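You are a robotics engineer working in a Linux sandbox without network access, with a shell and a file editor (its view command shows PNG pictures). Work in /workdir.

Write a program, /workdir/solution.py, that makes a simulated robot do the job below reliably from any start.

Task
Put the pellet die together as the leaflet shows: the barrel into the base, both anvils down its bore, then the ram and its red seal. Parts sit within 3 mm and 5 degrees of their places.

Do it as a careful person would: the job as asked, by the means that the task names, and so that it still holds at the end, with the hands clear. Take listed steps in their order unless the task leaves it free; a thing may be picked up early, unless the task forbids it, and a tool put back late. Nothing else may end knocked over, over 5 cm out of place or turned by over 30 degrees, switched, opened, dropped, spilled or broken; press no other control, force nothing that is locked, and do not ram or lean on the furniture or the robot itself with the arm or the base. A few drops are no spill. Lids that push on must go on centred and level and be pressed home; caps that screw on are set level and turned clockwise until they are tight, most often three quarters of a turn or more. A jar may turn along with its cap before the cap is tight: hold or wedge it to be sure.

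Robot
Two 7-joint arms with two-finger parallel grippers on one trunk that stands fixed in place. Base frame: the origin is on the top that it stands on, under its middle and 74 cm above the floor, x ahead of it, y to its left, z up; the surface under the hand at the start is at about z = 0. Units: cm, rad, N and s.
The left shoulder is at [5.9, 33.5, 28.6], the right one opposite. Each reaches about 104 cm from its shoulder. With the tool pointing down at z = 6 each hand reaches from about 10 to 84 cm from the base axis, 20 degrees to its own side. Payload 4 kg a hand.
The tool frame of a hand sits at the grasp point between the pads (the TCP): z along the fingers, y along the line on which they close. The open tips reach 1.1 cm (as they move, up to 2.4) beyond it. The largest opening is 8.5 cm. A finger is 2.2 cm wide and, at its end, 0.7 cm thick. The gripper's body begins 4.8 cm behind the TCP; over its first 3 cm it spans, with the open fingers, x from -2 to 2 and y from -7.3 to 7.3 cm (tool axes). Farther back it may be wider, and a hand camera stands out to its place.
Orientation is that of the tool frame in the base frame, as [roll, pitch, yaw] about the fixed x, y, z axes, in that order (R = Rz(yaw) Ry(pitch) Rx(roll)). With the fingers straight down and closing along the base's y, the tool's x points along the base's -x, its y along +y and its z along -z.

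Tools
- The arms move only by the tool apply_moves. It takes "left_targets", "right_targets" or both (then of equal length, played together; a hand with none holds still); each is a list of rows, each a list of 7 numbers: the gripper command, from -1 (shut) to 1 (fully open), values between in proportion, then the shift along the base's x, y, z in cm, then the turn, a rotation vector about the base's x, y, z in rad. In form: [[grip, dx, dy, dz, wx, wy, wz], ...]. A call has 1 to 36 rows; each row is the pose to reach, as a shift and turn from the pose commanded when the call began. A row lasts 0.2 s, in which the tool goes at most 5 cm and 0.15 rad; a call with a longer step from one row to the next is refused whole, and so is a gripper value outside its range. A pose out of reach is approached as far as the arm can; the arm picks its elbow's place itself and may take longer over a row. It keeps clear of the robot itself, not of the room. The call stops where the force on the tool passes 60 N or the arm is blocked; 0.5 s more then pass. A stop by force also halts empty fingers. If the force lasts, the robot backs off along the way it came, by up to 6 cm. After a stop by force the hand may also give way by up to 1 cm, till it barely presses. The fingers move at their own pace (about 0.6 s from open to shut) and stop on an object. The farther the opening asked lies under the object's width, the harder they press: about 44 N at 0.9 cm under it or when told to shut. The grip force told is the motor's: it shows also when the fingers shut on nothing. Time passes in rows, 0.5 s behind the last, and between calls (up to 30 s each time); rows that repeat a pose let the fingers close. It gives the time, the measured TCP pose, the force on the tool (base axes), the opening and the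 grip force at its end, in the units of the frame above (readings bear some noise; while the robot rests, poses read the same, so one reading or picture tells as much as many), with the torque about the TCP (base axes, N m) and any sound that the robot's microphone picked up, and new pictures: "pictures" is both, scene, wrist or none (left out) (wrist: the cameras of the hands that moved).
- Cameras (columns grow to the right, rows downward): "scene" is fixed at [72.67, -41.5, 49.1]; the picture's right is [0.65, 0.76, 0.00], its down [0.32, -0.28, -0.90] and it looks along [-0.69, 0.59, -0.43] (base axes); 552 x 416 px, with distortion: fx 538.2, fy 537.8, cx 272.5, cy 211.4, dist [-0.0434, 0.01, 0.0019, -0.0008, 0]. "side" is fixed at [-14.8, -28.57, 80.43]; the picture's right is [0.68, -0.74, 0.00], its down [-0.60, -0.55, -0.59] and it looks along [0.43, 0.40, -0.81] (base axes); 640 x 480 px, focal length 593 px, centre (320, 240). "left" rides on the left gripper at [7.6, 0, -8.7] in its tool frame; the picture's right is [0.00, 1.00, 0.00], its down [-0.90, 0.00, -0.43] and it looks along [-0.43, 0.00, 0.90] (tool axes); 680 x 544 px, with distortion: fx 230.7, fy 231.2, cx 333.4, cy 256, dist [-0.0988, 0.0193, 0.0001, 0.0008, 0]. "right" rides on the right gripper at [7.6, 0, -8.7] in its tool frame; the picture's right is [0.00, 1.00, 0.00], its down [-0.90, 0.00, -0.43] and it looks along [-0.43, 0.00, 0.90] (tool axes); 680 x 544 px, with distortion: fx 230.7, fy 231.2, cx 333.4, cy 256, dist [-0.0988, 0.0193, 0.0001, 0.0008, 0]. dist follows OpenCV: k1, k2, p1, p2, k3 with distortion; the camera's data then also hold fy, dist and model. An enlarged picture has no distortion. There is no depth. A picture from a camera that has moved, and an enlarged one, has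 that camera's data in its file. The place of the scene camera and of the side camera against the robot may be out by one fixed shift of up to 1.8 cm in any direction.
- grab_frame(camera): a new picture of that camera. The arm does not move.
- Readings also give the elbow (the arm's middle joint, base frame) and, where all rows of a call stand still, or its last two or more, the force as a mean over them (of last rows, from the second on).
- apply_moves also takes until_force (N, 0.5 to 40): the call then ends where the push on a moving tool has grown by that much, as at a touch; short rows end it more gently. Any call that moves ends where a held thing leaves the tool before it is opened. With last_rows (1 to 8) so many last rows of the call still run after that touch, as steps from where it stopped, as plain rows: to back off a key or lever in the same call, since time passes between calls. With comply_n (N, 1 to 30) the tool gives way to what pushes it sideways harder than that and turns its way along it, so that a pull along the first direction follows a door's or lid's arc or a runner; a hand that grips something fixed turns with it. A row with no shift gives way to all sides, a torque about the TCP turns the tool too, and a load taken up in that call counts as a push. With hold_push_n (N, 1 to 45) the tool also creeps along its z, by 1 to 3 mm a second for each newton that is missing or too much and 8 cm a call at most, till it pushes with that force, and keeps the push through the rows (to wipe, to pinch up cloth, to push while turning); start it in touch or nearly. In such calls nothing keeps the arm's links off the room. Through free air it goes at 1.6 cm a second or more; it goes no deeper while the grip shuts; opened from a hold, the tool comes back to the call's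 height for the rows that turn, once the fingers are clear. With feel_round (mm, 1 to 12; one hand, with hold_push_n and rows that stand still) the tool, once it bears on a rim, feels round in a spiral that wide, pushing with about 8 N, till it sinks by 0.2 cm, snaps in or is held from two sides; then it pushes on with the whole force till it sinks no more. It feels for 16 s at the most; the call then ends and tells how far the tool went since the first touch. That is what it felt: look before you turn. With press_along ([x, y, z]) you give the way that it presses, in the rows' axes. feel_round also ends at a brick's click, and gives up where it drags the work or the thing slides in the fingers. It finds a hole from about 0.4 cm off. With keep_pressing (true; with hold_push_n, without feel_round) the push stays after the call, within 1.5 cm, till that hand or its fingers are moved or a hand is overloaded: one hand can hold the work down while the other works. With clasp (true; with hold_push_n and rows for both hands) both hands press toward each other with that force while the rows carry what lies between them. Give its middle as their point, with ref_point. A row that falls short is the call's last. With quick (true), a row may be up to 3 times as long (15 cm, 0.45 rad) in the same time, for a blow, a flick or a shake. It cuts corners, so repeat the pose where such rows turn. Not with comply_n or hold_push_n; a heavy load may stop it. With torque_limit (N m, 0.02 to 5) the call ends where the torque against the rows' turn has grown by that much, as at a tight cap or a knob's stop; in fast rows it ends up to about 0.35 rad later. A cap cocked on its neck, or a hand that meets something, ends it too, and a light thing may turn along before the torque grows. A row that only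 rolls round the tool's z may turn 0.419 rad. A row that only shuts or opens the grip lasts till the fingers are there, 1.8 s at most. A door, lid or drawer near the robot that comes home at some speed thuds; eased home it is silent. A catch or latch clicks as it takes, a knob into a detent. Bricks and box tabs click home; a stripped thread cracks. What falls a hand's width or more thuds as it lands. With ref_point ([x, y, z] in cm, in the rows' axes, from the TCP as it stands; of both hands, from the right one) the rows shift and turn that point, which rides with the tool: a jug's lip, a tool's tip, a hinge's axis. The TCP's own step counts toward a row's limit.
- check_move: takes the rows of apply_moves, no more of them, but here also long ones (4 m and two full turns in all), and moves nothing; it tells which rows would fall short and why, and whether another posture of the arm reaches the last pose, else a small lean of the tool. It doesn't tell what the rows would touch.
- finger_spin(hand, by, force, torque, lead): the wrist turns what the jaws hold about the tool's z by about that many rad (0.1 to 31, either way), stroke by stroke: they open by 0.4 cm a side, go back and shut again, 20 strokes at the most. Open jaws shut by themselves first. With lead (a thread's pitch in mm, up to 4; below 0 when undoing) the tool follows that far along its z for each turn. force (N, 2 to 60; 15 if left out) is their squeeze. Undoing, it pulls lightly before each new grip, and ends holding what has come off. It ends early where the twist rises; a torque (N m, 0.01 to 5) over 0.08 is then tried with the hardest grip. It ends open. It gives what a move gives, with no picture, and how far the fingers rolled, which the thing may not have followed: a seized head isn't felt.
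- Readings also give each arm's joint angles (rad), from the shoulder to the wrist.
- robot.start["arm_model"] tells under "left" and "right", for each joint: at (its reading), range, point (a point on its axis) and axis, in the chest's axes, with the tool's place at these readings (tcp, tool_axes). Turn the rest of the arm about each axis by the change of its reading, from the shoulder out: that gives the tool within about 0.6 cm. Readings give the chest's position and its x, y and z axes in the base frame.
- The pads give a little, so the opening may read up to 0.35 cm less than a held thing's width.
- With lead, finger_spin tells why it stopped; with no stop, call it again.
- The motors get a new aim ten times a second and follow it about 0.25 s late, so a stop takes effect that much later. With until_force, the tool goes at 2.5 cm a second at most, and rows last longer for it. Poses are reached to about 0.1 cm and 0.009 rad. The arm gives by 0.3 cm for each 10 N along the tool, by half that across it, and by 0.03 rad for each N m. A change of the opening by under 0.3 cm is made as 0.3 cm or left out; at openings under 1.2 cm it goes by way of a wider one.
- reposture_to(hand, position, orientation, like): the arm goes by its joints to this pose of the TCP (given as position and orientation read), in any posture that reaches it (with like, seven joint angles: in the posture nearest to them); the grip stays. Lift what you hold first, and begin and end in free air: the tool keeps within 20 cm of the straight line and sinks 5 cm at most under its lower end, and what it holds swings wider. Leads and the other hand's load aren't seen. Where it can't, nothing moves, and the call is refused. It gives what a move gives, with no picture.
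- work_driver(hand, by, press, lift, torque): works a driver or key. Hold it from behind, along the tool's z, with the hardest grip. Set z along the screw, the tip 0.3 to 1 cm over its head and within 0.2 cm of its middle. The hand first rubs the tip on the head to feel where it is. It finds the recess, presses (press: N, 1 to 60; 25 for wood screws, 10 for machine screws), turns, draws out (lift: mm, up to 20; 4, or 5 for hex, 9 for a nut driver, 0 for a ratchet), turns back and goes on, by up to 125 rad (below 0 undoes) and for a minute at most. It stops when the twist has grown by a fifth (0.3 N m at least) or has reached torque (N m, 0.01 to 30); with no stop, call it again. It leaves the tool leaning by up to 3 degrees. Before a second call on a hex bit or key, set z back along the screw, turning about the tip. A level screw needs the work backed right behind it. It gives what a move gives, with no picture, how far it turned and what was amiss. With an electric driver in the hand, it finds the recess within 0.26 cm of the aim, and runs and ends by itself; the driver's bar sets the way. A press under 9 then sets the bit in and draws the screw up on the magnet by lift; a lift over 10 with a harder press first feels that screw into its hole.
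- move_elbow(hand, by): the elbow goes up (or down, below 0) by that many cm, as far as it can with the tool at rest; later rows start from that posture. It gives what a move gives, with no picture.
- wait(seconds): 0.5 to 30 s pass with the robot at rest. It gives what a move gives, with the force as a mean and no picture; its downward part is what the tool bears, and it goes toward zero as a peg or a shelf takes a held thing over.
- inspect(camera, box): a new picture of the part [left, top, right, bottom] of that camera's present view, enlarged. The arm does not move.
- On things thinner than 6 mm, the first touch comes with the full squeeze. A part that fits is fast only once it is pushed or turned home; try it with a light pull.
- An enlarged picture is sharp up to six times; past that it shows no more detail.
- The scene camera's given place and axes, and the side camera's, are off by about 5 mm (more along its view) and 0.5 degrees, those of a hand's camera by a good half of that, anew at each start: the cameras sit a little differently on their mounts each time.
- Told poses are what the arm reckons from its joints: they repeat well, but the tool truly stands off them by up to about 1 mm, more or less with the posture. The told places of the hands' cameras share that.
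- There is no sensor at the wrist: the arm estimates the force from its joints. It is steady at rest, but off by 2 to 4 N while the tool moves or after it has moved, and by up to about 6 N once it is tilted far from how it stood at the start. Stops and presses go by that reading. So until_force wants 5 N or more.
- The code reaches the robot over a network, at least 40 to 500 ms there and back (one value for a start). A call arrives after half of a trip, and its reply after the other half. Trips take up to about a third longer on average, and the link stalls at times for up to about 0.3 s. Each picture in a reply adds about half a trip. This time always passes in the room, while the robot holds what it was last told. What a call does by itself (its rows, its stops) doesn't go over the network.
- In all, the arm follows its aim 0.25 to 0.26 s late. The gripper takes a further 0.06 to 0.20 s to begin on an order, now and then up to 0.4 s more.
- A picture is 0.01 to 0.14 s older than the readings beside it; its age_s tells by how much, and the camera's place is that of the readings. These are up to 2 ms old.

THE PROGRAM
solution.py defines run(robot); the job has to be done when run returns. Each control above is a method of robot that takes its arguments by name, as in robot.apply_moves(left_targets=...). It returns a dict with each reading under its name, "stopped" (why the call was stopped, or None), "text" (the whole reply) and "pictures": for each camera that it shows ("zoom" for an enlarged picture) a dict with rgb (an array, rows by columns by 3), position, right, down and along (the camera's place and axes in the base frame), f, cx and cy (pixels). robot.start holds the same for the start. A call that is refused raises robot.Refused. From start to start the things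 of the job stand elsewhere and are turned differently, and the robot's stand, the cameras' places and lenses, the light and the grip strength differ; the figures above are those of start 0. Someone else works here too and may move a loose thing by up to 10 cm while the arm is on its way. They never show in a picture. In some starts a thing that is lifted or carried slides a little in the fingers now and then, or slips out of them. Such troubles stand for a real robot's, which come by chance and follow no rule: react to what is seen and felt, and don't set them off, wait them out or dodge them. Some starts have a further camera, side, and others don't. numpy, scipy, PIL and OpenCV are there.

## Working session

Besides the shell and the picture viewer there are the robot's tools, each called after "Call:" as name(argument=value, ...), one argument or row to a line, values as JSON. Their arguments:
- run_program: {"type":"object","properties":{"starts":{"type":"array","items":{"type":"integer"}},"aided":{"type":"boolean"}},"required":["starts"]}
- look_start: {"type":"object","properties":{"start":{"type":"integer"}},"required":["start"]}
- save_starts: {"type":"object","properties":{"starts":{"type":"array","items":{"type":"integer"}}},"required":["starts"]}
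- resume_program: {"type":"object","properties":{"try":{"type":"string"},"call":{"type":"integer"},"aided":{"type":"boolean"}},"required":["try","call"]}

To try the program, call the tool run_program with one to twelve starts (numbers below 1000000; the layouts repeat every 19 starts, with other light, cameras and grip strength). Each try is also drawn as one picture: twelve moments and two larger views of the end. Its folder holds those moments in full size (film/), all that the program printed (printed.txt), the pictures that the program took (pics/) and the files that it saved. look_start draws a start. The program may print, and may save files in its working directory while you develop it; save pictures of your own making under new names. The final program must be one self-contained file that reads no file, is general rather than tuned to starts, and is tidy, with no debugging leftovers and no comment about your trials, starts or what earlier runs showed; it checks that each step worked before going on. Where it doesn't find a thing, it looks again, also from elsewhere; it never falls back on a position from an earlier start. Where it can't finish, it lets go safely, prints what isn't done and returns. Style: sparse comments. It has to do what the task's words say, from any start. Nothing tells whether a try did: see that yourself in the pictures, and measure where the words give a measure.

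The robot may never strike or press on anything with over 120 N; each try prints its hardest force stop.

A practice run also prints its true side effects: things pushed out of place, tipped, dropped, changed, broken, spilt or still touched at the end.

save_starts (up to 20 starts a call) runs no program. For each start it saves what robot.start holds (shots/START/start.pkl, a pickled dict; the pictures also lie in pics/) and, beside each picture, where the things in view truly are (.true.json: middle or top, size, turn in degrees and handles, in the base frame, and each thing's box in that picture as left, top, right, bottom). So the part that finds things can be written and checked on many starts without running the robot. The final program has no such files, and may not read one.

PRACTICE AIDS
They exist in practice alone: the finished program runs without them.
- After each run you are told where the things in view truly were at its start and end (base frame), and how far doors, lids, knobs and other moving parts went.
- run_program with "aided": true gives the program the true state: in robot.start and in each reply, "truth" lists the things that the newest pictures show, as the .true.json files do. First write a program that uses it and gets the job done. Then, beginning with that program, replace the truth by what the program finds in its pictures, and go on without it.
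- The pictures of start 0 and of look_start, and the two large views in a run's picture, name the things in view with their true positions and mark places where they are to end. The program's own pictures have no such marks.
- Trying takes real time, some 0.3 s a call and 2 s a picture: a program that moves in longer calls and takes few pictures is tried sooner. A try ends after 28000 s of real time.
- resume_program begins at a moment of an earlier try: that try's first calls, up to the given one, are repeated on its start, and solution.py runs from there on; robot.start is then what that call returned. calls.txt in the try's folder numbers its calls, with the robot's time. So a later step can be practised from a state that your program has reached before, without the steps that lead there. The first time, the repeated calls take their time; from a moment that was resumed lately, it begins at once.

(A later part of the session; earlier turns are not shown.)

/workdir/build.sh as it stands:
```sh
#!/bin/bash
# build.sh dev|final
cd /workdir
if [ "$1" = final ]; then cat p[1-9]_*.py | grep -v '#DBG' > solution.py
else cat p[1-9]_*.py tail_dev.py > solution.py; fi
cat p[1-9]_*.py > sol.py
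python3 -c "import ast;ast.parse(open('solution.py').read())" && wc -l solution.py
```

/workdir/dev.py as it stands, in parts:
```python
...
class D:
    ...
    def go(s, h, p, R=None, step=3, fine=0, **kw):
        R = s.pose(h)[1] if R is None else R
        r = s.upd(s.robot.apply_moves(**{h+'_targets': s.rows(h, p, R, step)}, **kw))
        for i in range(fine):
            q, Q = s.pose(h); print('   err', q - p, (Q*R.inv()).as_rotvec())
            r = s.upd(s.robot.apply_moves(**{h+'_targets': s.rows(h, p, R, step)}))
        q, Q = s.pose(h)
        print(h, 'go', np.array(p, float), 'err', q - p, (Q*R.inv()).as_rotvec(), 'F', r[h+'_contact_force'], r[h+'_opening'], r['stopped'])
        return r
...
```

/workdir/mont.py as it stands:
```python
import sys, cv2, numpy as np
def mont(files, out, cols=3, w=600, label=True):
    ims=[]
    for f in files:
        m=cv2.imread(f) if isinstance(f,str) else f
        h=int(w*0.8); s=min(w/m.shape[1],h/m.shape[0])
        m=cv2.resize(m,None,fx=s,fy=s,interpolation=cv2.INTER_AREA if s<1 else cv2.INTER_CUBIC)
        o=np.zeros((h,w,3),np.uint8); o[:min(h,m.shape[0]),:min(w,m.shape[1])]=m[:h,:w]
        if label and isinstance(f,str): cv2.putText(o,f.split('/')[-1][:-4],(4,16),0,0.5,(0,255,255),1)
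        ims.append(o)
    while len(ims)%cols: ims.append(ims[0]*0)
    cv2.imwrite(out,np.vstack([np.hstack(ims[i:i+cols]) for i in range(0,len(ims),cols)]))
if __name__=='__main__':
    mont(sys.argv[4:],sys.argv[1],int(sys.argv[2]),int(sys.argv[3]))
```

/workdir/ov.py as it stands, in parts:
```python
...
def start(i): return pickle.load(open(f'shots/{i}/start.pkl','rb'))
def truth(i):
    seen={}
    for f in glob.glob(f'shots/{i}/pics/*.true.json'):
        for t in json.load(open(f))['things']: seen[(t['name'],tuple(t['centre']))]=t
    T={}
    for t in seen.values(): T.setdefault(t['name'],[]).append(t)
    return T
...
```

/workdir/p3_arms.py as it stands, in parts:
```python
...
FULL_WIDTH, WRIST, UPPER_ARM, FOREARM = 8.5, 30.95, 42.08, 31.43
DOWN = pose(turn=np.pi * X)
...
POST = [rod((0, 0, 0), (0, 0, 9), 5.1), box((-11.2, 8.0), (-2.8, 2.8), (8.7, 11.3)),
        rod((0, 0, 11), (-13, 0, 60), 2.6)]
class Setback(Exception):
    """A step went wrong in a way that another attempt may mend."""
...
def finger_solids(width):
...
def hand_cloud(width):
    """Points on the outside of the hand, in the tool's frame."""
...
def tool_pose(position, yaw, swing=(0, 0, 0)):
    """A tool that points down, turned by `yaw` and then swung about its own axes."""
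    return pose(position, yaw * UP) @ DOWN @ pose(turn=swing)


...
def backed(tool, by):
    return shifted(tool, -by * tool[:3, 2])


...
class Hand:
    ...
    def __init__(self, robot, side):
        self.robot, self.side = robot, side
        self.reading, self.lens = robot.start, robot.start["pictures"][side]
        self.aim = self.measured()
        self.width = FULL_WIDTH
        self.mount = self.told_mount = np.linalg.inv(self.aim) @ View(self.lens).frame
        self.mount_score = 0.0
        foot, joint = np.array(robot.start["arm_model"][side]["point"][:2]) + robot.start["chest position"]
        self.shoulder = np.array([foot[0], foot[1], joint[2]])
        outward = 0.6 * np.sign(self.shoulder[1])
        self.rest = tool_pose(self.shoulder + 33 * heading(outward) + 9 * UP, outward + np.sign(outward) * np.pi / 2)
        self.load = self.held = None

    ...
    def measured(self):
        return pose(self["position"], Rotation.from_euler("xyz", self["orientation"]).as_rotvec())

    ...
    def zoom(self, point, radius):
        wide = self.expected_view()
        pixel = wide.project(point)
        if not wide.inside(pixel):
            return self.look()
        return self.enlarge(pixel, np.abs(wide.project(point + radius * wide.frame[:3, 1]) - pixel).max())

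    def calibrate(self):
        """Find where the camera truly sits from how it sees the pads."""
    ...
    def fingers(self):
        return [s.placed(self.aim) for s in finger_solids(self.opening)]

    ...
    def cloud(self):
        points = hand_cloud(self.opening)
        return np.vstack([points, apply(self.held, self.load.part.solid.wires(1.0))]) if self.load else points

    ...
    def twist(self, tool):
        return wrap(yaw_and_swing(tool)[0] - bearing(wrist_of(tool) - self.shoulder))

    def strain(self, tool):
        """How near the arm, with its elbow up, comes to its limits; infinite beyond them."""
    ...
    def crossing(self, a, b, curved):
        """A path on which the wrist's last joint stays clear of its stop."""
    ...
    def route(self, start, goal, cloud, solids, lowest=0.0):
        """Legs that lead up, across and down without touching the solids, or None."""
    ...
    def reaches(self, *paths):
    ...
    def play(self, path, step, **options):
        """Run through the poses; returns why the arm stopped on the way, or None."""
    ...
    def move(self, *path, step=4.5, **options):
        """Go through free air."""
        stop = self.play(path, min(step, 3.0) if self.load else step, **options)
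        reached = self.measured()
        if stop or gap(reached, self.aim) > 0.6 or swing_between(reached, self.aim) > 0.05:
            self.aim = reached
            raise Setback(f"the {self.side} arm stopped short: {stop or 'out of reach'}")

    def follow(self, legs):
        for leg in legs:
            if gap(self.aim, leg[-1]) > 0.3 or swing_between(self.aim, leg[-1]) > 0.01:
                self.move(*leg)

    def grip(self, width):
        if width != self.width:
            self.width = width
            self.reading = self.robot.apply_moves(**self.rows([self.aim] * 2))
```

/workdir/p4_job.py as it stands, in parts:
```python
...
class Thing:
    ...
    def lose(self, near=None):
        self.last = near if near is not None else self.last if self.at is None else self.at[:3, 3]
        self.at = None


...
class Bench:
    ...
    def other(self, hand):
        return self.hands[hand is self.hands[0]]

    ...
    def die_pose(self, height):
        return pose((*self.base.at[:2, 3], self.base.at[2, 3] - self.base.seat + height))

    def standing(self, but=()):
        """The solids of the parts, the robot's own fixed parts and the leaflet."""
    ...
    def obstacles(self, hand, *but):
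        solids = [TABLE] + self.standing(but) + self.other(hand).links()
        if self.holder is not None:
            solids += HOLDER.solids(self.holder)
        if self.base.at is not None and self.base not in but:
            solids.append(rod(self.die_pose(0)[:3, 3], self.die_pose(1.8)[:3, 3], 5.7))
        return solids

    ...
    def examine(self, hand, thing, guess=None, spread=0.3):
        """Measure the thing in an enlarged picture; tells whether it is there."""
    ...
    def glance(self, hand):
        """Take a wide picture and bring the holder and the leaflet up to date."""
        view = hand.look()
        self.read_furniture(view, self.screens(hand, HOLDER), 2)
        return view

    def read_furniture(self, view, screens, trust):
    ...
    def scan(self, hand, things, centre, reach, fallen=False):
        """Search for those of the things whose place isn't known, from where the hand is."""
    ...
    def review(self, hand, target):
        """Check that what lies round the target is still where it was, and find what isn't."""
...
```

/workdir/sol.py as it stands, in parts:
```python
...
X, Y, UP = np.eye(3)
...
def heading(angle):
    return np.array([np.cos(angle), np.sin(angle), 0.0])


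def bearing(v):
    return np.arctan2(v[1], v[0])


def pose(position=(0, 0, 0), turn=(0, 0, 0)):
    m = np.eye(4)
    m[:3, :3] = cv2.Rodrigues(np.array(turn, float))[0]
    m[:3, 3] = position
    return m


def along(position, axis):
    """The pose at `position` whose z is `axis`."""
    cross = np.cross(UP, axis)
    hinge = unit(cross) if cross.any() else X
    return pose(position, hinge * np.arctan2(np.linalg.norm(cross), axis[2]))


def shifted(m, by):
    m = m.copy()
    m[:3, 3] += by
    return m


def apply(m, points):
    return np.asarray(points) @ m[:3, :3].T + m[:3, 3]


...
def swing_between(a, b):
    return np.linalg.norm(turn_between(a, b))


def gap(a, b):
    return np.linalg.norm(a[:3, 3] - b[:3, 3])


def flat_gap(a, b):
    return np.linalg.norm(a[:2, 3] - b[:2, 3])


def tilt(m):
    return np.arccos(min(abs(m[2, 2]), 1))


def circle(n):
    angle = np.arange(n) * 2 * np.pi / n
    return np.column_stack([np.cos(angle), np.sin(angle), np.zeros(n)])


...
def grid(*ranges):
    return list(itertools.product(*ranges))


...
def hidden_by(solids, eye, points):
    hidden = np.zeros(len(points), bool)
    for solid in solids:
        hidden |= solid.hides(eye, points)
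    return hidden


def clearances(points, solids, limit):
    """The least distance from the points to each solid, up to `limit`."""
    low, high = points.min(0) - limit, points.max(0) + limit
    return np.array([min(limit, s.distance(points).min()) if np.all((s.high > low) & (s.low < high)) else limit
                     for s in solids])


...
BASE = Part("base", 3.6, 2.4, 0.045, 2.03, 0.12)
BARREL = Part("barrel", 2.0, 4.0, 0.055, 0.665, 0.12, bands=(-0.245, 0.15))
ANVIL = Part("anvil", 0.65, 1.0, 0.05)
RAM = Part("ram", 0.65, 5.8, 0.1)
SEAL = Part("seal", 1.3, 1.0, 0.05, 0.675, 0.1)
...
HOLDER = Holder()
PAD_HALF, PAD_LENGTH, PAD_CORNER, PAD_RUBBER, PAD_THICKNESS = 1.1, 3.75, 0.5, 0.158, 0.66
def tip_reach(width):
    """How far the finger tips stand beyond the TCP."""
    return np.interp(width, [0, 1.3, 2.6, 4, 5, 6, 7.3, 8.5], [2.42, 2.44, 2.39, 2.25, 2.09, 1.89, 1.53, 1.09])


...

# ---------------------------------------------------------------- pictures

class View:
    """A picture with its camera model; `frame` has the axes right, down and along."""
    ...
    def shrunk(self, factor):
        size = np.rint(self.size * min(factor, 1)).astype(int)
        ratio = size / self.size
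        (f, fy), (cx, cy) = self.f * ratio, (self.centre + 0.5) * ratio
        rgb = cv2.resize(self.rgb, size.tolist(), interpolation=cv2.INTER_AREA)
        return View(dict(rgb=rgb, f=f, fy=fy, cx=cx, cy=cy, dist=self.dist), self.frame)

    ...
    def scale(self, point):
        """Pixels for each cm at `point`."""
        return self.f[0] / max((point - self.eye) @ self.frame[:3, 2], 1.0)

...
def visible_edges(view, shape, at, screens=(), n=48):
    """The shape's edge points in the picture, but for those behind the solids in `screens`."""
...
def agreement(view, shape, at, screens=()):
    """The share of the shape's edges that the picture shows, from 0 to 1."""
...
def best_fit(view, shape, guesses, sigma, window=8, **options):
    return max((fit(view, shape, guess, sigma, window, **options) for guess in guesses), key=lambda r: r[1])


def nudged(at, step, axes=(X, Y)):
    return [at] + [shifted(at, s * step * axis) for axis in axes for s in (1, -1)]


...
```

```bash
cd /workdir
python3 - <<'E'
s=open('p3_arms.py').read()
s=s.replace('''        self.rest = tool_pose(self.shoulder + 33 * heading(outward) + 9 * UP, outward + np.sign(outward) * np.pi / 2)
''','''        self.rest = tool_pose(self.shoulder + 33 * heading(outward) + 9 * UP, outward)
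''')
s=s.replace('''    def follow(self, legs):''','''    def unwind(self):
        """Turn the last joint away from its stop."""
        sense = np.sign(self.robot.start["arm_model"][self.side]["axis"][-1][2])
        turn = -0.5 * sense * self["joint angles"][-1]
        self.move(pose(self.aim[:3, 3], turn * UP) @ shifted(self.aim, -self.aim[:3, 3]))

    def follow(self, legs):''')
open('p3_arms.py','w').write(s)
E
cat > p5_work.py <<'E'


# ---------------------------------------------------------------- the job

@dataclass
class Hold:
    """How deep the finger tips go below a part's top, and the openings before and in the grip."""
    depth: float
    open: float
    shut: float


# The seal is only just pinched: squeezed oval, it would cock on the ram.
HOLDS = {BARREL: Hold(2.0, 5.6, 0), ANVIL: Hold(0.5, 3.0, 0), RAM: Hold(1.6, 3.0, 0), SEAL: Hold(0.7, 4.2, 2.44)}
MOUTHS = {BARREL: 2.4, ANVIL: 5.6, RAM: 5.6, SEAL: 9.4}
ROLLS = np.arange(24) * np.pi / 12
GRIP_LEANS = (0, 0.15, -0.15, 0.3, -0.3, 0.45, -0.45, 0.6)
SAFE_HEIGHT = 37.0


class Unfinished(Exception):
    """The job can't be taken further."""


@dataclass
class Site:
    """Where a part is set: the place of its middle, and the height of the face that it enters."""
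    middle: np.ndarray
    mouth: float
    entry: float

    def release(self, part, held):
        """Where the part's middle is when it is home or the finger tips meet the face; None if too high."""
        tips = apply(np.linalg.inv(held), finger_solids(2 * part.radius)[0].corners)[:, 2].min()
        height = max(self.middle[2], self.mouth - tips + 0.04)
        return None if self.mouth - (height - part.height / 2) < self.entry else np.array([*self.middle[:2], height])


def held_pose(part, lean, depth, width, corner=1):
    """The part's pose in a tool that leans about its closing line, with a pad's corner on the axis."""
    turn = DOWN @ pose(turn=lean * Y)
    nose = (-corner * np.sign(lean) * (PAD_HALF - PAD_CORNER), 0, tip_reach(width) - PAD_CORNER)
    return np.linalg.inv(shifted(turn, (part.height / 2 - depth + PAD_CORNER) * UP - apply(turn, nose)))


def righted(tool, held, middle):
    """The tool pose nearest to `tool` that holds the part upright at `middle`."""
    now = tool @ held
    return pose(middle) @ np.linalg.inv(along(now[:3, 3], now[:3, 2])) @ tool


class Job(Bench):
    """The moves: looking, picking, seating and pressing."""

    # ---- getting about

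    def effort(self, hand, tools, width, solids):
        """The cost of working in these poses; infinite if out of reach or too tight."""
        cost = max(hand.strain(tool) for tool in tools) + 1.5 * tilt(tools[0]) ** 2
        if cost == np.inf:
            return cost
        room = np.min([clearances(apply(tool, hand_cloud(width)), solids, 1.6) for tool in tools], 0)
        return cost + 0.5 * np.sum(1.6 / room - 1) if room.min() > 0.08 else np.inf

    def way(self, hand, goal):
        lowest = 12.0 if flat_gap(hand.aim, goal) > 8 else 0.0
        return hand.route(hand.aim, goal, hand.cloud(), self.obstacles(hand), lowest)

    def park(self, hand):
        if gap(hand.aim, hand.rest) > 3:
            legs = self.way(hand, hand.rest)
            hand.follow(legs or [[backed(hand.aim, 6)], hand.crossing(backed(hand.aim, 6), hand.rest, True)])

    def first_open(self, options):
        """The cheapest of the (cost, hand, poses, ...) options whose poses the arm can go through."""
        refused = []
        for option in sorted((o for o in options if o[0] < np.inf), key=lambda o: o[0]):
            _, hand, poses, *_ = option
            if any(h is hand and swing_between(p, poses[0]) < 0.3 and abs(tilt(p) - tilt(poses[0])) < 0.1
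                   for h, p in refused):
                continue
            self.park(self.other(hand))
            legs = self.way(hand, poses[0])
            onward = [m for a, b in zip(poses, poses[1:]) for m in hand.crossing(a, b, gap(a, b) > 10)[::-2][::-1]]
            if legs and hand.reaches(*legs, onward or poses):
                return option, legs
            if not legs: print("  no route")  #DBG
            refused.append((hand, poses[0]))
            if len(refused) >= 25:
                break
        return None, None

    def visit(self, spot, distance, across=None):
        """Bring a hand's camera over the spot, its picture's width along `across` if given."""
        options = []
        for hand in [h for h in self.hands if h.load] or self.hands:
            solids = self.obstacles(hand)[:]
            for yaw, lean in grid(ROLLS[::2], (0, 0.25, -0.25, 0.5, -0.5)):
                tool = tool_pose((0, 0, 0), yaw, lean * Y)
                eye = spot - distance * tool[:3, 2]
                tool[:3, 3] = eye - apply(tool, hand.mount[:3, 3])
                if self.leaflet is None:
                    tool = backed(tool, max(0, SAFE_HEIGHT - 3 - tool[2, 3]) / -tool[2, 2])
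                cost = self.effort(hand, [tool], FULL_WIDTH, solids) + 4 * lean ** 2 + gap(hand.aim, tool) / 40
                cost += 4 * hidden_by(self.standing(self.pieces), eye, spot + 9 * circle(8) + 3 * UP).mean()
                cost += 0.1 * swing_between(hand.aim, tool) + (0 if across is None else 2 * (tool[:3, 0] @ across) ** 2)
                options.append((cost, hand, [tool]))
        option, legs = self.first_open(options)
        if option is None:
            return None
        option[1].follow(legs)
        return option[1]

    # ---- finding

    def survey(self):
        for name, picture in self.robot.start["pictures"].items():
            self.read_furniture(View(picture), (), 2 * (name in ("left", "right")))
        for hand in self.hands:
            hand.move(shifted(hand.aim, max(0, SAFE_HEIGHT - hand.aim[2, 3]) * UP))
            hand.calibrate()
            hand.unwind()
            self.glance(hand)
        for spot in grid((22, 50), (0, 30, -30), (0,)):
            if self.holder is None and (hand := self.visit(np.array(spot, float), 45)):
                self.glance(hand)
        if self.holder is None:
            raise Unfinished("the parts holder wasn't found")
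        if hand := self.visit(self.holder[:3, 3], 38, self.holder[:3, 0]):
            self.scan(hand, [self.base, *self.pieces], self.holder[:3, 3], 17)
        for side in (1, -1):
            if self.leaflet_rank < 4.6 and (hand := self.visit(apply(self.holder, (-10, 10 * side, 0)), 42, self.holder[:3, 1])):
                self.glance(hand)
        self.find([self.base])
        self.find(self.pieces, tries=3, needed=False)

    def find(self, things, tries=14, needed=True):
        """Look from one place after another, ever farther out, for those that aren't known."""
        missing = [t for t in things if t.at is None]
        if not missing:
            return
        last = missing[0].last
        centre = self.holder[:3, 3] if last is None else last * [1, 1, 0]
        axes = self.holder[:3, :3]
        near, far = -circle(5) * 11, -circle(8) * 26
        offsets = [*far, *near] if missing[0] is self.base and last is None else [0 * X, *near, *far]
        for i, offset in enumerate(offsets[:tries]):
            spot = centre + axes @ offset
            if hand := self.visit(spot, 32, heading(1.3 * i + bearing(axes[:, 1]))):
                self.scan(hand, missing, spot, 15, fallen=last is not None or i > 0)
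            if all(t.at is not None for t in missing):
                return
        if needed:
            raise Unfinished(f"the {missing[0].part.name} wasn't found")

    def track_die(self, hand):
        if not (self.examine(hand, self.base) or self.examine(hand, self.base, spread=1.0)):
            self.base.lose()
            self.scan(hand, [self.base], self.base.last, 12)
            raise Setback("the die isn't where it was")

    # ---- picking

    def die_site(self, thing):
        mouth = MOUTHS[thing.part]
        if thing.part is SEAL:
            return Site(self.die_pose(mouth + 0.3)[:3, 3], mouth, 0.1)
        floor = mouth - 0.2 if thing.part is ANVIL else thing.seat
        return Site(self.die_pose(floor)[:3, 3], self.die_pose(mouth)[2, 3], 0.28)

    def spare_site(self, thing):
        """A free place to set a part down: the socket for the ram, else the table between the arms."""
        if thing.part is RAM:
            return Site(apply(self.holder, HOLDER.socket + (HOLDER.top + RAM.height / 2) * UP), HOLDER.socket_top, 0.5)
        solids = self.standing([thing]) + list(HOLDER.solids(self.holder))
        ends = self.base.at[:3, 3], self.holder[:3, 3]
        spots = [t * ends[0] + (1 - t) * ends[1] + d for t in (0.35, 0.5, 0.65) for d in [0 * X, *4 * circle(6), *8 * circle(8)]]

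        def cost(spot):
            room = clearances(spot * [1, 1, 0] + np.outer((0.5, 10), UP), solids, 7).min()
            return sum(min(h.strain(tool_pose(spot, bearing(spot - h.shoulder))), 2) for h in self.hands) - room

        return Site(min(spots, key=cost) * [1, 1, 0] + thing.part.height / 2 * UP, 0.0, -0.5)

    def placings(self, hand, part, held, site, solids):
        """(cost, tool pose) for each way of bringing the held part to the site."""
        middle = site.release(part, held)
        tools = [] if middle is None else [pose(middle, roll * UP) @ np.linalg.inv(held) for roll in ROLLS]
        return [(self.effort(hand, [shifted(t, 0.6 * UP), shifted(t, self.hover(part, site, middle) * UP), backed(t, 6)],
                             HOLDS[part].open, solids), t) for t in tools]

    @staticmethod
    def hover(part, site, middle):
        return site.mouth + part.height / 2 + 1.6 - middle[2]

    def grips(self, thing):
        """The part's pose, and its poses in the tool, that are worth trying."""
        part, hold = thing.part, HOLDS[thing.part]
        if tilt(thing.at) < 1.2:
            return [(thing.at, lean, held_pose(part, lean, hold.depth, 2 * part.radius)) for lean in GRIP_LEANS]
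        depth, corner = (hold.depth, 1) if part.radius > 1 else (hold.depth - 0.25, -1)
        return [(thing.at @ end, lean, held_pose(part, lean, depth, 2 * part.radius, corner))
                for end in (np.eye(4), DOWN) for lean in (0.7, 0.85, -0.7)]

    def lifted(self, thing, tool):
        return shifted(tool, (4.0 if thing.part is RAM else 3.0) * UP)

    def plan_pick(self, thing, site):
        options = []
        for hand in self.hands:
            solids = [s for s in self.obstacles(hand, thing) if s.high[2] < 45 or s in POST]
            for at, lean, held in self.grips(thing):
                rolls = ROLLS if tilt(at) < 1.2 else bearing(at[2, :2]) + np.array([0, np.pi])
                picks = []
                for roll in rolls:
                    tool = at @ pose(turn=roll * UP) @ np.linalg.inv(held)
                    poses = [backed(tool, 5), tool, self.lifted(thing, tool)]
                    cost = self.effort(hand, poses, HOLDS[thing.part].open, solids)
                    if cost < np.inf:
                        top = apply(at, thing.part.radius * circle(8) + thing.part.height / 2 * UP)
                        picks.append((cost + 4 * hidden_by(solids, apply(tool, hand.mount[:3, 3]), top).mean(), poses))
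                places = [p for p in self.placings(hand, thing.part, held, site, solids) if p[0] < np.inf] if picks else []
                extra = 5 * lean ** 2 + 0.3 * (lean != 0) + 0.5 * (gap(hand.aim, hand.rest) < 3)
                for cost, poses in picks if places else []:
                    total, place = min(((c + 0.1 * abs(hand.twist(p) - hand.twist(poses[1])), p) for c, p in places),
                                       key=lambda p: p[0])
                    total += cost + extra + 0.1 * abs(hand.twist(poses[0]) - hand.twist(hand.aim))
                    options.append((total, hand, poses + [shifted(place, 3 * UP), place], held))
        return self.first_open(options)

    def pick(self, thing):
        """Take the part up in a grip that suits the die, or else one that lets it be set down better."""
        part, hold = thing.part, HOLDS[thing.part]
        option, legs = self.plan_pick(thing, self.die_site(thing))
        if option is None:
            option, legs = self.plan_pick(thing, self.spare_site(thing))
        if option is None:
            thing.lose()
            raise Setback("no grip reaches it")
        cost, hand, (above, grasp, *_), held = option
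        print(f"  pick {part.name} with {hand.side} cost {cost:.1f} tilt {tilt(grasp):.2f} lean {tilt(held):.2f} twist {hand.twist(grasp):.1f} at {thing.at[:3, 3].round(1)}")  #DBG
        hand.grip(hold.open)
        hand.follow(legs)
        hand.calibrate()
        hand.grip(hold.open)
        self.review(hand, thing)
        for short, spread in ((1.0, 0.5), (0.0, 0.2)):
            before = thing.at
            if not (self.examine(hand, thing, spread=spread) or self.examine(hand, thing, spread=1.0)):
                thing.lose()
                raise Setback("it isn't where it was")
            axis = thing.at[:3, 2] * np.sign(thing.at[:3, 2] @ before[:3, 2])
            change = pose(thing.at[:3, 3], np.cross(before[:3, 2], axis)) @ pose(-before[:3, 3])
            grasp = change @ grasp
            tight = self.effort(hand, [grasp], hold.open, self.obstacles(hand, thing)) == np.inf
            if tight or gap(before, thing.at) > 1.5 or axis @ before[:3, 2] < np.cos(0.25):
                raise Setback("it lies otherwise than was thought")
            if short:
                hand.move(backed(grasp, 4), backed(grasp, short), step=1.0, until_force=12)
        hand.move(grasp, step=0.3, until_force=12)
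        hand.grip(hold.shut)
        if abs(hand["opening"] - 2 * part.radius) > 0.4:
            hand.grip(hold.open)
            hand.move(backed(hand.aim, 5))
            raise Setback("the fingers missed it")
        hand.load, hand.held = thing, held
        hand.move(self.lifted(thing, hand.aim), step=0.8)
        self.check_load(hand)
        return hand

    def sight_load(self, hand):
        """Measure how the part sits in the fingers; tells whether it was seen."""
        part = hand.load.part
        view = hand.zoom((hand.aim @ hand.held)[:3, 3], part.extent + 0.5)
        expected, axes = hand.aim @ hand.held, hand.aim[:3, :3]
        options = dict(screens=hand.fingers() + self.standing(), prior=expected, axes=axes)
        window = 0.12 * view.scale(expected[:3, 3])
        at, score = best_fit(view, part, nudged(expected, 0.1, axes.T[::2]), [0.1, 0.03, 0.1, 0.004, 0.03, 0.004], window, **options)
        if score < 0.45 or gap(at, expected) > 0.15:
            guesses = [hand.aim @ pose((dx, 0, dz + 2), turn * Y) @ pose((0, 0, -2)) @ hand.held for dx, dz, turn in
                       grid(np.arange(-0.6, 0.7, 0.15), np.arange(-0.6, 1.6, 0.15), np.arange(-0.6, 0.7, 0.15))]
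            small = view.shrunk(14 / view.scale(expected[:3, 3]))
            guesses = sorted(guesses, key=lambda g: -agreement(small, part, g, options["screens"][:6]))[:12]
            slid = best_fit(view, part, [at] + guesses, [1, 0.03, 1, 0.004, 0.5, 0.004], window, **options)
            at, score = max((at, score), slid, key=lambda r: r[1])
        DEV.note(hand, view, hand.load, at, score, "held", part, options["screens"], np.linalg.inv(hand.held) @ np.linalg.inv(hand.aim) @ at)  #DBG
        if score > 0.28:
            hand.held = np.linalg.inv(hand.aim) @ at
        return score > 0.28

    def check_load(self, hand):
        thing = hand.load
        pinched = hand["opening"] > 2 * thing.part.radius - 0.5
        if not (pinched and (self.sight_load(hand) or thing.part is not SEAL)):
            thing.lose((hand.aim @ hand.held)[:3, 3])
            hand.load = None
            hand.grip(HOLDS[thing.part].open)
            raise Setback("it slipped from the fingers")

    # ---- seating

    def carry(self, hand, site):
        """Bring the held part over the site; tells whether this grip allows that."""
        part, options = hand.load.part, []
        for cost, tool in self.placings(hand, part, hand.held, site, self.obstacles(hand)):
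            above = shifted(tool, self.hover(part, site, (tool @ hand.held)[:3, 3]) * UP)
            options.append((cost + 0.15 * abs(hand.twist(tool) - hand.twist(hand.aim)), hand, [above, tool]))
        option, legs = self.first_open(options)
        if option:
            hand.follow(legs)
        return option is not None

    def lower(self, hand, site, feel):
        """Lower the held part into the site; returns how far it stays above its place."""
        part = hand.load.part
        middle = site.release(part, hand.held)
        if middle is None:
            raise Setback("it has shifted in the fingers")
        goal = righted(hand.aim, hand.held, middle)
        entry = site.mouth + part.height / 2 - middle[2]
        hand.move(shifted(goal, (max(entry, 0) + 0.45) * UP), step=0.5, until_force=12)
        press = 0.4 if part in (BARREL, RAM) and site.mouth else 0.0

        def shortfall():
            self.check_load(hand)
            return (hand.aim @ hand.held)[2, 3] - middle[2]

        hand.play([shifted(goal, -press * UP)], 0.12, until_force=8)
        print("  lower:", hand.reading["stopped"], hand["contact_force"])  #DBG
        short = shortfall()
        if feel and short > max(0.2, entry - 0.25):
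            hand.play([hand.aim] * 2, 1, hold_push_n=8, feel_round=4, press_along=[0, 0, -1])
            print("  feel:", hand.reading["text"][:400])  #DBG
            short = shortfall()
        if press and 0.2 < short < entry - 0.25:
            hand.play([shifted(hand.aim, -(short + 1.0) * UP)], 0.12, until_force=30)
            short = shortfall()
        print(f"  short {short:.2f} of entry {entry:.2f}")  #DBG
        return short

    def release(self, hand):
        thing = hand.load
        thing.at, hand.load = hand.aim @ hand.held, None
        hand.grip(HOLDS[thing.part].open)
        hand.move(backed(hand.aim, 6), step=1.0)

    def set_aside(self, hand):
        thing = hand.load
        site = self.spare_site(thing)
        if not self.carry(hand, site):
            raise Unfinished(f"the {thing.part.name} can't be set down")
        self.review(hand, None)
        self.check_load(hand)
        site = self.spare_site(thing) if thing.part is RAM else site
        if self.lower(hand, site, True) > 0.5:
            hand.move(shifted(hand.aim, 2 * UP), step=0.5)
            raise Setback("it can't be set down there")
        self.release(hand)

    def insert(self, hand):
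        thing = hand.load
        if not self.carry(hand, self.die_site(thing)):
            self.set_aside(hand)
            raise Setback("it needs another grip")
        for attempt in range(4):
            self.track_die(hand)
            self.check_load(hand)
            site = self.die_site(thing)
            above = righted(hand.aim, hand.held, np.array([*site.middle[:2], site.mouth + thing.part.height / 2 + 1.2]))
            if flat_gap(above, hand.aim) < 0.6 and swing_between(above, hand.aim) < 0.08:
                short = self.lower(hand, site, attempt > 0 and thing.part is not SEAL)
                if thing.part is RAM and short < -0.25 and self.bore_is_deeper(hand):
                    hand.move(shifted(hand.aim, 5 * UP), step=0.5)
                    self.pieces[2].seated = False
                    self.pieces[2].lose(self.base.at[:3, 3])
                    raise Setback("an anvil is missing from the bore")
                if short < (0.3 if thing.part is SEAL else 0.2):
                    return self.release(hand)
            hand.move(above, step=0.5)
        self.set_aside(hand)
        raise Setback("it doesn't go in")

    def bore_is_deeper(self, hand):
        hand.play([shifted(hand.aim, -0.8 * UP)], 0.12, until_force=8)
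        self.check_load(hand)
        return (hand.aim @ hand.held)[2, 3] < self.die_pose(hand.load.seat - 0.6)[2, 3]

    def on_axis(self, hand, thing, heights):
        """The part's pose on the die's axis near one of the heights, or None."""
        part = thing.part
        view = hand.zoom(self.die_pose(np.mean(heights))[:3, 3], part.extent + 0.5 + np.ptp(heights) / 3)
        screens = self.screens(hand, thing)
        at, score = best_fit(view, part, [self.die_pose(z) for z in heights], [0.06, 0.06, 0.3, 0.03, 0.03, 0.03],
                             0.12 * view.scale(self.die_pose(heights[0])[:3, 3]), screens=screens)
        DEV.note(hand, view, thing, at, score, "on_axis", part, screens)  #DBG
        return at if score > (0.5 if part is ANVIL else SEEN) and flat_gap(at, self.base.at) < 0.35 else None

    def press(self, thing):
        """Push a part that stands proud home with the finger tips."""
        part, width = thing.part, 1.6 if thing.part.bore else 0.0
        floor = MOUTHS[ANVIL] - 0.45 if part is ANVIL else thing.seat
        travel = thing.at[2, 3] - self.die_pose(floor)[2, 3]
        options = []
        for hand, lean, roll in grid(self.hands, GRIP_LEANS, ROLLS):
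            held = held_pose(part, lean, 0, width)
            tool = self.die_pose(floor) @ pose(turn=roll * UP) @ np.linalg.inv(held)
            poses = [shifted(tool, (travel + 1.8) * UP), tool]
            cost = self.effort(hand, poses, width, self.obstacles(hand, thing, self.base))
            options.append((cost + 4 * abs(lean) + gap(hand.aim, tool) / 30 + 0.2 * swing_between(hand.aim, tool), hand, poses, held))
        option, legs = self.first_open(options)
        if option is None:
            raise Setback("no hand reaches to press it")
        _, hand, _, held = option
        hand.grip(width)
        hand.follow(legs)
        self.track_die(hand)
        goal = righted(hand.aim, held, self.die_pose(floor)[:3, 3])
        hand.move(shifted(goal, (travel + 0.4) * UP), step=0.4, until_force=12)
        stop = hand.play([shifted(goal, -0.3 * UP)], 0.12)
        for _ in range(4):
            short = hand.measured()[2, 3] - goal[2, 3]
            print(f"  press short {short:.2f}", hand["contact_force"], stop)  #DBG
            if stop or hand["contact_force"][2] > 48:
                break
            stop = hand.play([shifted(hand.aim, -np.clip(short + 0.3, 0.3, 0.6) * UP)], 0.12)
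            if short < 0.15:
                break
        hand.aim = shifted(hand.aim, 0 * UP)
        hand.move(shifted(hand.aim, (travel + 4.5) * UP), step=0.8)
        return hand

    def confirm(self, hand, thing):
        """See that the part is home, pressing it there if it stands proud."""
        part = thing.part
        proud = MOUTHS[part] + part.height / 2
        heights = np.linspace(MOUTHS[ANVIL] - 0.2, proud, 4) if part is ANVIL else np.arange(thing.seat, proud + 0.1, 0.25)
        for _ in range(3):
            self.track_die(hand)
            at = self.on_axis(hand, thing, heights)
            if part is ANVIL and (at is None or at[2, 3] < MOUTHS[ANVIL] - 0.3):
                thing.seated = True
                return
            if at is None:
                break
            if abs(at[2, 3] - self.die_pose(thing.seat)[2, 3]) < 0.2 and tilt(at) < 0.07:
                thing.seated = True
                return
            thing.at = at
            hand = self.press(thing)
        thing.lose(self.base.at[:3, 3])
        raise Setback("it isn't home")

    # ---- the whole job

    def step(self, thing):
        for hand in self.hands:
            if hand.load:
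                self.check_load(hand)
        self.find([self.base])
        hand = next((h for h in self.hands if h.load), None)
        if hand and hand.load is not thing:
            return self.set_aside(hand)
        if hand is None:
            over_bore = thing.part is ANVIL and thing.last is not None and flat_gap(pose(thing.last), self.base.at) < 1
            self.find([thing], *((2, False) if over_bore and not self.bore_probed else ()))
            if thing.at is None:
                thing.seated = True
                return
            hand = self.pick(thing)
        self.bore_probed |= thing.part is RAM
        self.insert(hand)
        self.confirm(hand, thing)
        print(f"The {thing.part.name} is in place.")

    bore_probed = False

    def assemble(self):
        self.survey()
        for _ in range(25):
            thing = next((t for t in self.pieces if not t.seated), None)
            if thing is None:
                return
            try:
                self.step(thing)
            except (Setback, self.robot.Refused) as trouble:
                print(f"Trying the {thing.part.name} again: {trouble}.")
        raise Unfinished("too many attempts failed")

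    def stand_clear(self):
        for hand in self.hands:
            try:
                if hand.load:
                    self.set_aside(hand)
            except (Setback, Unfinished, self.robot.Refused):
                if hand.load:
                    hand.play([shifted(hand.aim, -hand.aim[2, 3] * UP)], 0.5, until_force=8)
                    self.release(hand)
            self.park(hand)


def run(robot):
    job = Job(robot)
    try:
        job.assemble()
    except (Setback, Unfinished, robot.Refused) as trouble:
        left = ", ".join(t.part.name for t in job.pieces if not t.seated)
        print(f"Stopped, as {trouble}. Not in place: {left}.")
    try:
        job.stand_clear()
    except (Setback, robot.Refused) as trouble:
        print(f"The hands aren't parked: {trouble}.")
E
cat > tail_dev.py <<'E'


# ================================================================ development only
import os, pickle, time, traceback, builtins
np.set_printoptions(precision=2, suppress=True, linewidth=200)
NAMES = {"base": "die base", "barrel": "die barrel", "anvil": "die anvil", "ram": "die ram", "seal": "ram seal"}


class Spy:
    def __init__(self, robot):
        self.robot, self.start, self.Refused = robot, robot.start, robot.Refused
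        self.n, self.truth, self.clock, self.log = 0, {}, 0, []
        self.take(robot.start)

    def take(self, r):
        self.clock = r.get("clock", self.clock)
        if r.get("truth"):
            self.truth = {}
            for t in r["truth"]: self.truth.setdefault(t["name"], []).append(t)

    def __getattr__(self, name):
        def call(**kw):
            self.n += 1
            r = getattr(self.robot, name)(**kw)
            self.take(r)
            self.log.append((self.n, name, kw, {k: v for k, v in r.items() if k != "pictures"}))
            if r.get("stopped") and "until_force" not in kw: print("  STOPPED", r["stopped"])
            if any(w in r.get("text", "") for w in ("thud", "click", "crack", "heard", "sound")): print("  SOUND", [l for l in r["text"].split("\n") if any(w in l for w in ("thud", "click", "crack", "heard", "sound"))])
            return r
        return call


class Dev:
    spy, k, notes = None, 0, []

    def note(self, hand, view, thing, at, score, tag, shape, screens, change=None):
        self.k += 1
        text = f"   [{self.k}] {tag} {thing.part.name} {hand.side[0]} {score:.2f} {at[:3, 3]} tilt {np.degrees(tilt(at)):.1f} {view.scale(at[:3, 3]):.0f}px/cm"
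        if change is not None: text += f" slid {change[:3, 3]} {np.degrees(tilt(change)):.1f}"
        ts = self.spy.truth.get(NAMES[thing.part.name]) if self.spy else None
        if ts:
            def centre(t):
                c = np.array(t["centre"], float)
                return c - heading(np.radians(t["yaw"]) + np.pi / 2) if thing.part is BASE else c
            t = min(ts, key=lambda t: np.linalg.norm(centre(t) - at[:3, 3]))
            text += f"  ERR {at[:3, 3] - centre(t)} t{t['tilt']}"
        print(text)
        if self.spy is None: return
        os.makedirs("dbg", exist_ok=True)
        m = view.rgb[:, :, ::-1].copy()
        for u in visible_edges(view, shape, at, screens, 72)[1]: cv2.circle(m, (int(u[0] * 16), int(u[1] * 16)), 14, (0, 255, 0), -1, cv2.LINE_AA, 4)
        cv2.putText(m, f"{self.k} {tag} {thing.part.name} {score:.2f}", (5, 30), 0, 1, (0, 255, 255), 2)
        cv2.imwrite(f"dbg/{self.k:03d}.jpg", m)
        self.notes.append(dict(k=self.k, call=self.spy.n, tag=tag, part=thing.part.name, at=at, score=score, aim=hand.aim, frame=view.frame, held=hand.held,
                               opening=hand.opening, screens=[s.corners for s in screens], layers=[(p.name, z) for p, z in getattr(shape, "layers", [])],
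                               picture={k: (cv2.imencode(".png", v)[1] if k == "rgb" else v) for k, v in view.picture.items()}))

    def furniture(self, bench, score):
        f = lambda m: None if m is None else f"({m[0, 3]:.1f},{m[1, 3]:.1f},{np.degrees(bearing(m[:3, 0])):.0f})"
        print(f"   holder {f(bench.holder)} {score:.2f} leaflet {f(bench.leaflet)} {bench.leaflet_rank:.1f}")


DEV = Dev()
plain_run = run


def print(*a):
    builtins.print(f"{DEV.spy.n:3d} {DEV.spy.clock:4.0f}s" if DEV.spy else "", *a)


def run(robot):
    DEV.spy, DEV.k, DEV.notes = Spy(robot), 0, []
    t0, c0 = time.time(), time.process_time()
    try:
        plain_run(DEV.spy)
    except Exception:
        print(traceback.format_exc())
    finally:
        print(f"real {time.time() - t0:.0f} s, cpu {time.process_time() - c0:.0f} s")
        pickle.dump(dict(log=DEV.spy.log, notes=DEV.notes), open("dev.pkl", "wb"))
E
sed -i 's#cat p\[1-9\]_\*.py > sol.py#cat p[1-9]_*.py tail_dev.py > sol.py#' build.sh; ./build.sh dev; python3 -c "
import sol,ov,time
class R: start=ov.start(0); Refused=Exception
j=sol.Job(R); print(len(sol.hand_cloud(3.0)), j.hands[0].shoulder, j.hands[0].rest)"
```

```text
1627 solution.py
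1060 [ 6.01 33.01 28.57] [[ 0.83  0.56  0.   33.25]
 [ 0.56 -0.83 -0.   51.64]
 [ 0.    0.   -1.   37.57]
 [ 0.    0.    0.    1.  ]]
```

Call:
run_program(
  starts=[0],
  aided=true,
)

```text
start 0: the program ran to its end; ended at 225 s after 143 calls; force stops 0; side effects: none; picture: runs/010_start0/film.png
truly, at the start (base frame, cm): die base middle [15.8, 12.7, 1.2], turned 96.0 degrees; die barrel middle [22.7, 0.6, 2.4], turned -104.0 degrees; die anvil middle [22.4, -7.3, 1.3], turned -128.0 degrees; die anvil middle [13.2, -20.5, 0.5], turned 96.0 degrees; die ram middle [22.5, -16.6, 3.7], turned -90.0 degrees; ram seal middle [16.5, -1.2, 1.2], turned -69.0 degrees; pellet die leaflet middle [45.7, 10.4, 13.3], turned -92.0 degrees; die parts holder middle [20.0, -10.6, 1.2], turned -90.0 degrees; lens wipe box middle [64.0, -36.0, 3.5], turned -97.0 degrees
truly, at the end (base frame, cm): die base middle [15.8, 12.7, 1.2], turned 96.0 degrees; die barrel middle [16.7, 12.8, 3.6], turned -88.0 degrees; die anvil middle [22.4, -7.3, 1.3], turned -128.0 degrees; die anvil middle [13.2, -20.5, 0.5], turned 96.0 degrees; die ram middle [22.5, -16.6, 3.7], turned -90.0 degrees; ram seal middle [16.5, -1.2, 1.2], turned -69.0 degrees
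 r 0.85 [22.67  0.61  2.35] tilt 12.6 72px/cm  ERR [-0.03  0.01 -0.05] t13
 32   49s    [8] examine barrel r 0.83 [22.73  0.6   2.34] tilt 12.6 78px/cm  ERR [ 0.03 -0.   -0.06] t13
 36   54s    [9] held barrel r 0.73 [22.74  0.56  5.34] tilt 12.9 81px/cm slid [-0.01  0.01 -0.03] 0.1  ERR [ 0.04 -0.04  0.04] t12
 41   60s    [10] examine base r 0.68 [16.73 12.77  1.17] tilt 0.0 60px/cm  ERR [-0.07 -0.03 -0.03] t0
 42   60s    [11] held barrel r 0.71 [16.54 12.81  5.93] tilt 0.0 82px/cm slid [-0. -0. -0.] 0.1  ERR [ 0.04  0.01 -0.07] t1
 44   66s   lower: stopped in row 14 (right hand): the force on the tool changed by as much as was asked; the commanded pose now lies on the row's line, as far along as the tool got [-0.8 -1.3 -2.7]
 45   66s    [12] held barrel r 0.70 [16.73 12.78  3.56] tilt 0.5 82px/cm slid [ 0. -0.  0.] 0.1  ERR [ 0.03 -0.02 -0.04] t0
 45   66s   short -0.01 of entry 0.80
 48   70s    [13] examine base r 0.64 [16.71 12.77  1.17] tilt 0.0 60px/cm  ERR [-0.08 -0.04 -0.03] t0
 49   70s    [14] examine base r 0.66 [16.72 12.76  1.17] tilt 0.0 51px/cm  ERR [-0.07 -0.04 -0.03] t0
 50   70s    holder (20.0,-10.6,-90) 0.67 leaflet (45.7,10.3,-92) 6.0
 51   70s Trying the barrel again: the die isn't where it was.
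 56   83s    holder (19.9,-10.5,-91) 0.57 leaflet (45.7,10.3,-92) 6.0
 61   88s    holder (19.8,-10.5,-90) 0.66 leaflet (45.7,10.3,-92) 6.0
 66   95s    holder (19.9,-10.4,-91) 0.62 leaflet (45.7,10.3,-92) 6.0
 66   95s     comb base [ 21.1 -15.5   1.2] 0.23
 67   95s    [15] examine base r 0.13 [ 21.1  -15.47   1.2 ] tilt 0.0 32px/cm  ERR [  4.31 -28.27   0.  ] t0
 72  102s    holder (19.8,-10.4,-91) 0.62 leaflet (45.7,10.3,-92) 6.0
 77  109s    holder (19.9,-10.4,-90) 0.69 leaflet (45.7,10.3,-92) 6.0
 82  115s    holder (19.9,-10.5,-90) 0.62 leaflet (45.7,10.3,-92) 6.0
 92  139s    holder (19.9,-9.8,-90) 0.61 leaflet (45.7,10.3,-92) 6.0
101  159s    holder (19.9,-9.8,-90) 0.00 leaflet (45.7,10.3,-92) 6.0
109  171s    holder (19.9,-9.8,-90) 0.00 leaflet (45.7,10.3,-92) 6.0
117  185s    holder (19.7,-10.4,-90) 0.59 leaflet (45.7,10.3,-92) 6.0
124  197s    holder (20.0,-10.7,-90) 0.62 leaflet (45.7,10.3,-92) 6.0
129  203s    holder (20.3,-10.6,-90) 0.66 leaflet (45.7,10.3,-92) 6.0
134  210s    holder (20.0,-10.2,-90) 0.63 leaflet (45.7,10.3,-92) 6.0
139  217s    holder (20.0,-10.2,-90) 0.00 leaflet (45.7,10.3,-92) 6.0
141  217s Stopped, as the base wasn't found. Not in place: barrel, anvil, anvil, ram, seal.
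143  225s real 272 s, cpu 45 s
```

```bash
cd /workdir; wc -l p[1-9]_*.py tail_dev.py; head -40 runs/010_start0/printed.txt | cut -c1-200; python3 mont.py v/a.jpg 5 380 runs/010_start0/dbg/0*.jpg
```

```text
  464 p1_vision.py
   61 p2_scene.py
  281 p3_arms.py
  230 p4_job.py
  511 p5_work.py
   80 tail_dev.py
 1627 total
  0    0s    holder (20.1,-9.4,-90) 0.71 leaflet None 0.0
  0    0s    holder (19.8,-9.7,-90) 0.39 leaflet (45.4,10.5,-92) 6.0
  0    0s    holder (20.2,-10.0,-90) 0.56 leaflet (45.9,10.1,-92) 6.0
  0    0s    holder (20.2,-10.0,-90) 0.53 leaflet (45.9,10.1,-92) 6.0
  3    3s   calibrate left 0.61 [ 0.15  0.17 -0.24]
  5    7s    holder (20.2,-10.0,-90) 0.00 leaflet (45.9,10.1,-92) 6.0
  8   10s   calibrate right 0.86 [-0.16  0.04  0.18]
 10   13s    holder (19.7,-10.5,-90) 0.64 leaflet (45.9,10.1,-92) 6.0
 17   26s    holder (19.9,-10.6,-91) 0.63 leaflet (45.7,10.3,-92) 6.0
 17   26s     comb base [16.6 12.7  1.2] 0.59
 18   26s    [1] examine base r 0.65 [16.57 12.77  1.18] tilt 0.0 36px/cm  ERR [-0.22 -0.03 -0.02] t0
 18   26s     comb barrel [22.5  0.6  2.4] 0.69
 19   26s    [2] examine barrel r 0.78 [22.53  0.62  2.38] tilt 12.5 38px/cm  ERR [-0.17  0.02 -0.02] t13
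 20   26s     comb anvil [22.2 -7.3  1.3] 0.72
 21   26s    [3] examine anvil r 0.49 [22.19 -7.28  1.3 ] tilt 0.0 38px/cm  ERR [-0.21  0.02  0.  ] t0
 21   26s     comb anvil [ 13.  -20.5   0.5] 0.62
 22   26s    [4] examine anvil r 0.50 [ 12.98 -20.52   0.5 ] tilt 0.0 37px/cm  ERR [-0.22 -0.02 -0.  ] t0
 23   26s    [5] examine ram r 0.76 [ 22.32 -16.57   3.7 ] tilt 0.0 40px/cm  ERR [-0.18  0.03 -0.  ] t0
 23   26s     comb seal [16.3 -1.2  1.2] 0.76
 24   26s    [6] examine seal r 0.73 [16.32 -1.24  1.19] tilt 37.6 38px/cm  ERR [-0.18 -0.04 -0.01] t37
 25   26s   pick barrel with right cost 0.1 tilt 0.22 lean 0.00 twist 2.0 at [22.5  0.6  2.4]
 29   45s    holder (19.9,-10.6,-91) 0.68 leaflet (45.7,10.3,-92) 6.0
 30   45s    [7] examine barrel r 0.85 [22.67  0.61  2.35] tilt 12.6 72px/cm  ERR [-0.03  0.01 -0.05] t13
 32   49s    [8] examine barrel r 0.83 [22.73  0.6   2.34] tilt 12.6 78px/cm  ERR [ 0.03 -0.   -0.06] t13
 36   54s    [9] held barrel r 0.73 [22.74  0.56  5.34] tilt 12.9 81px/cm slid [-0.01  0.01 -0.03] 0.1  ERR [ 0.04 -0.04  0.04] t12
 41   60s    [10] examine base r 0.68 [16.73 12.77  1.17] tilt 0.0 60px/cm  ERR [-0.07 -0.03 -0.03] t0
 42   60s    [11] held barrel r 0.71 [16.54 12.81  5.93] tilt 0.0 82px/cm slid [-0. -0. -0.] 0.1  ERR [ 0.04  0.01 -0.07] t1
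 44   66s   lower: stopped in row 14 (right hand): the force on the tool changed by as much as was asked; the commanded pose now lies on the row's line, as far along as the tool got [-0.8 -1.3 -2.7]
 45   66s    [12] held barrel r 0.70 [16.73 12.78  3.56] tilt 0.5 82px/cm slid [ 0. -0.  0.] 0.1  ERR [ 0.03 -0.02 -0.04] t0
 45   66s   short -0.01 of entry 0.80
 48   70s    [13] examine base r 0.64 [16.71 12.77  1.17] tilt 0.0 60px/cm  ERR [-0.08 -0.04 -0.03] t0
 49   70s    [14] examine base r 0.66 [16.72 12.76  1.17] tilt 0.0 51px/cm  ERR [-0.07 -0.04 -0.03] t0
 50   70s    holder (20.0,-10.6,-90) 0.67 leaflet (45.7,10.3,-92) 6.0
 51   70s Trying the barrel again: the die isn't where it was.
 56   83s    holder (19.9,-10.5,-91) 0.57 leaflet (45.7,10.3,-92) 6.0
 61   88s    holder (19.8,-10.5,-90) 0.66 leaflet (45.7,10.3,-92) 6.0
 66   95s    holder (19.9,-10.4,-91) 0.62 leaflet (45.7,10.3,-92) 6.0
 66   95s     comb base [ 21.1 -15.5   1.2] 0.23
 67   95s    [15] examine base r 0.13 [ 21.1  -15.47   1.2 ] tilt 0.0 32px/cm  ERR [  4.31 -28.27   0.  ] t0
 72  102s    holder (19.8,-10.4,-91) 0.62 leaflet (45.7,10.3,-92) 6.0
```

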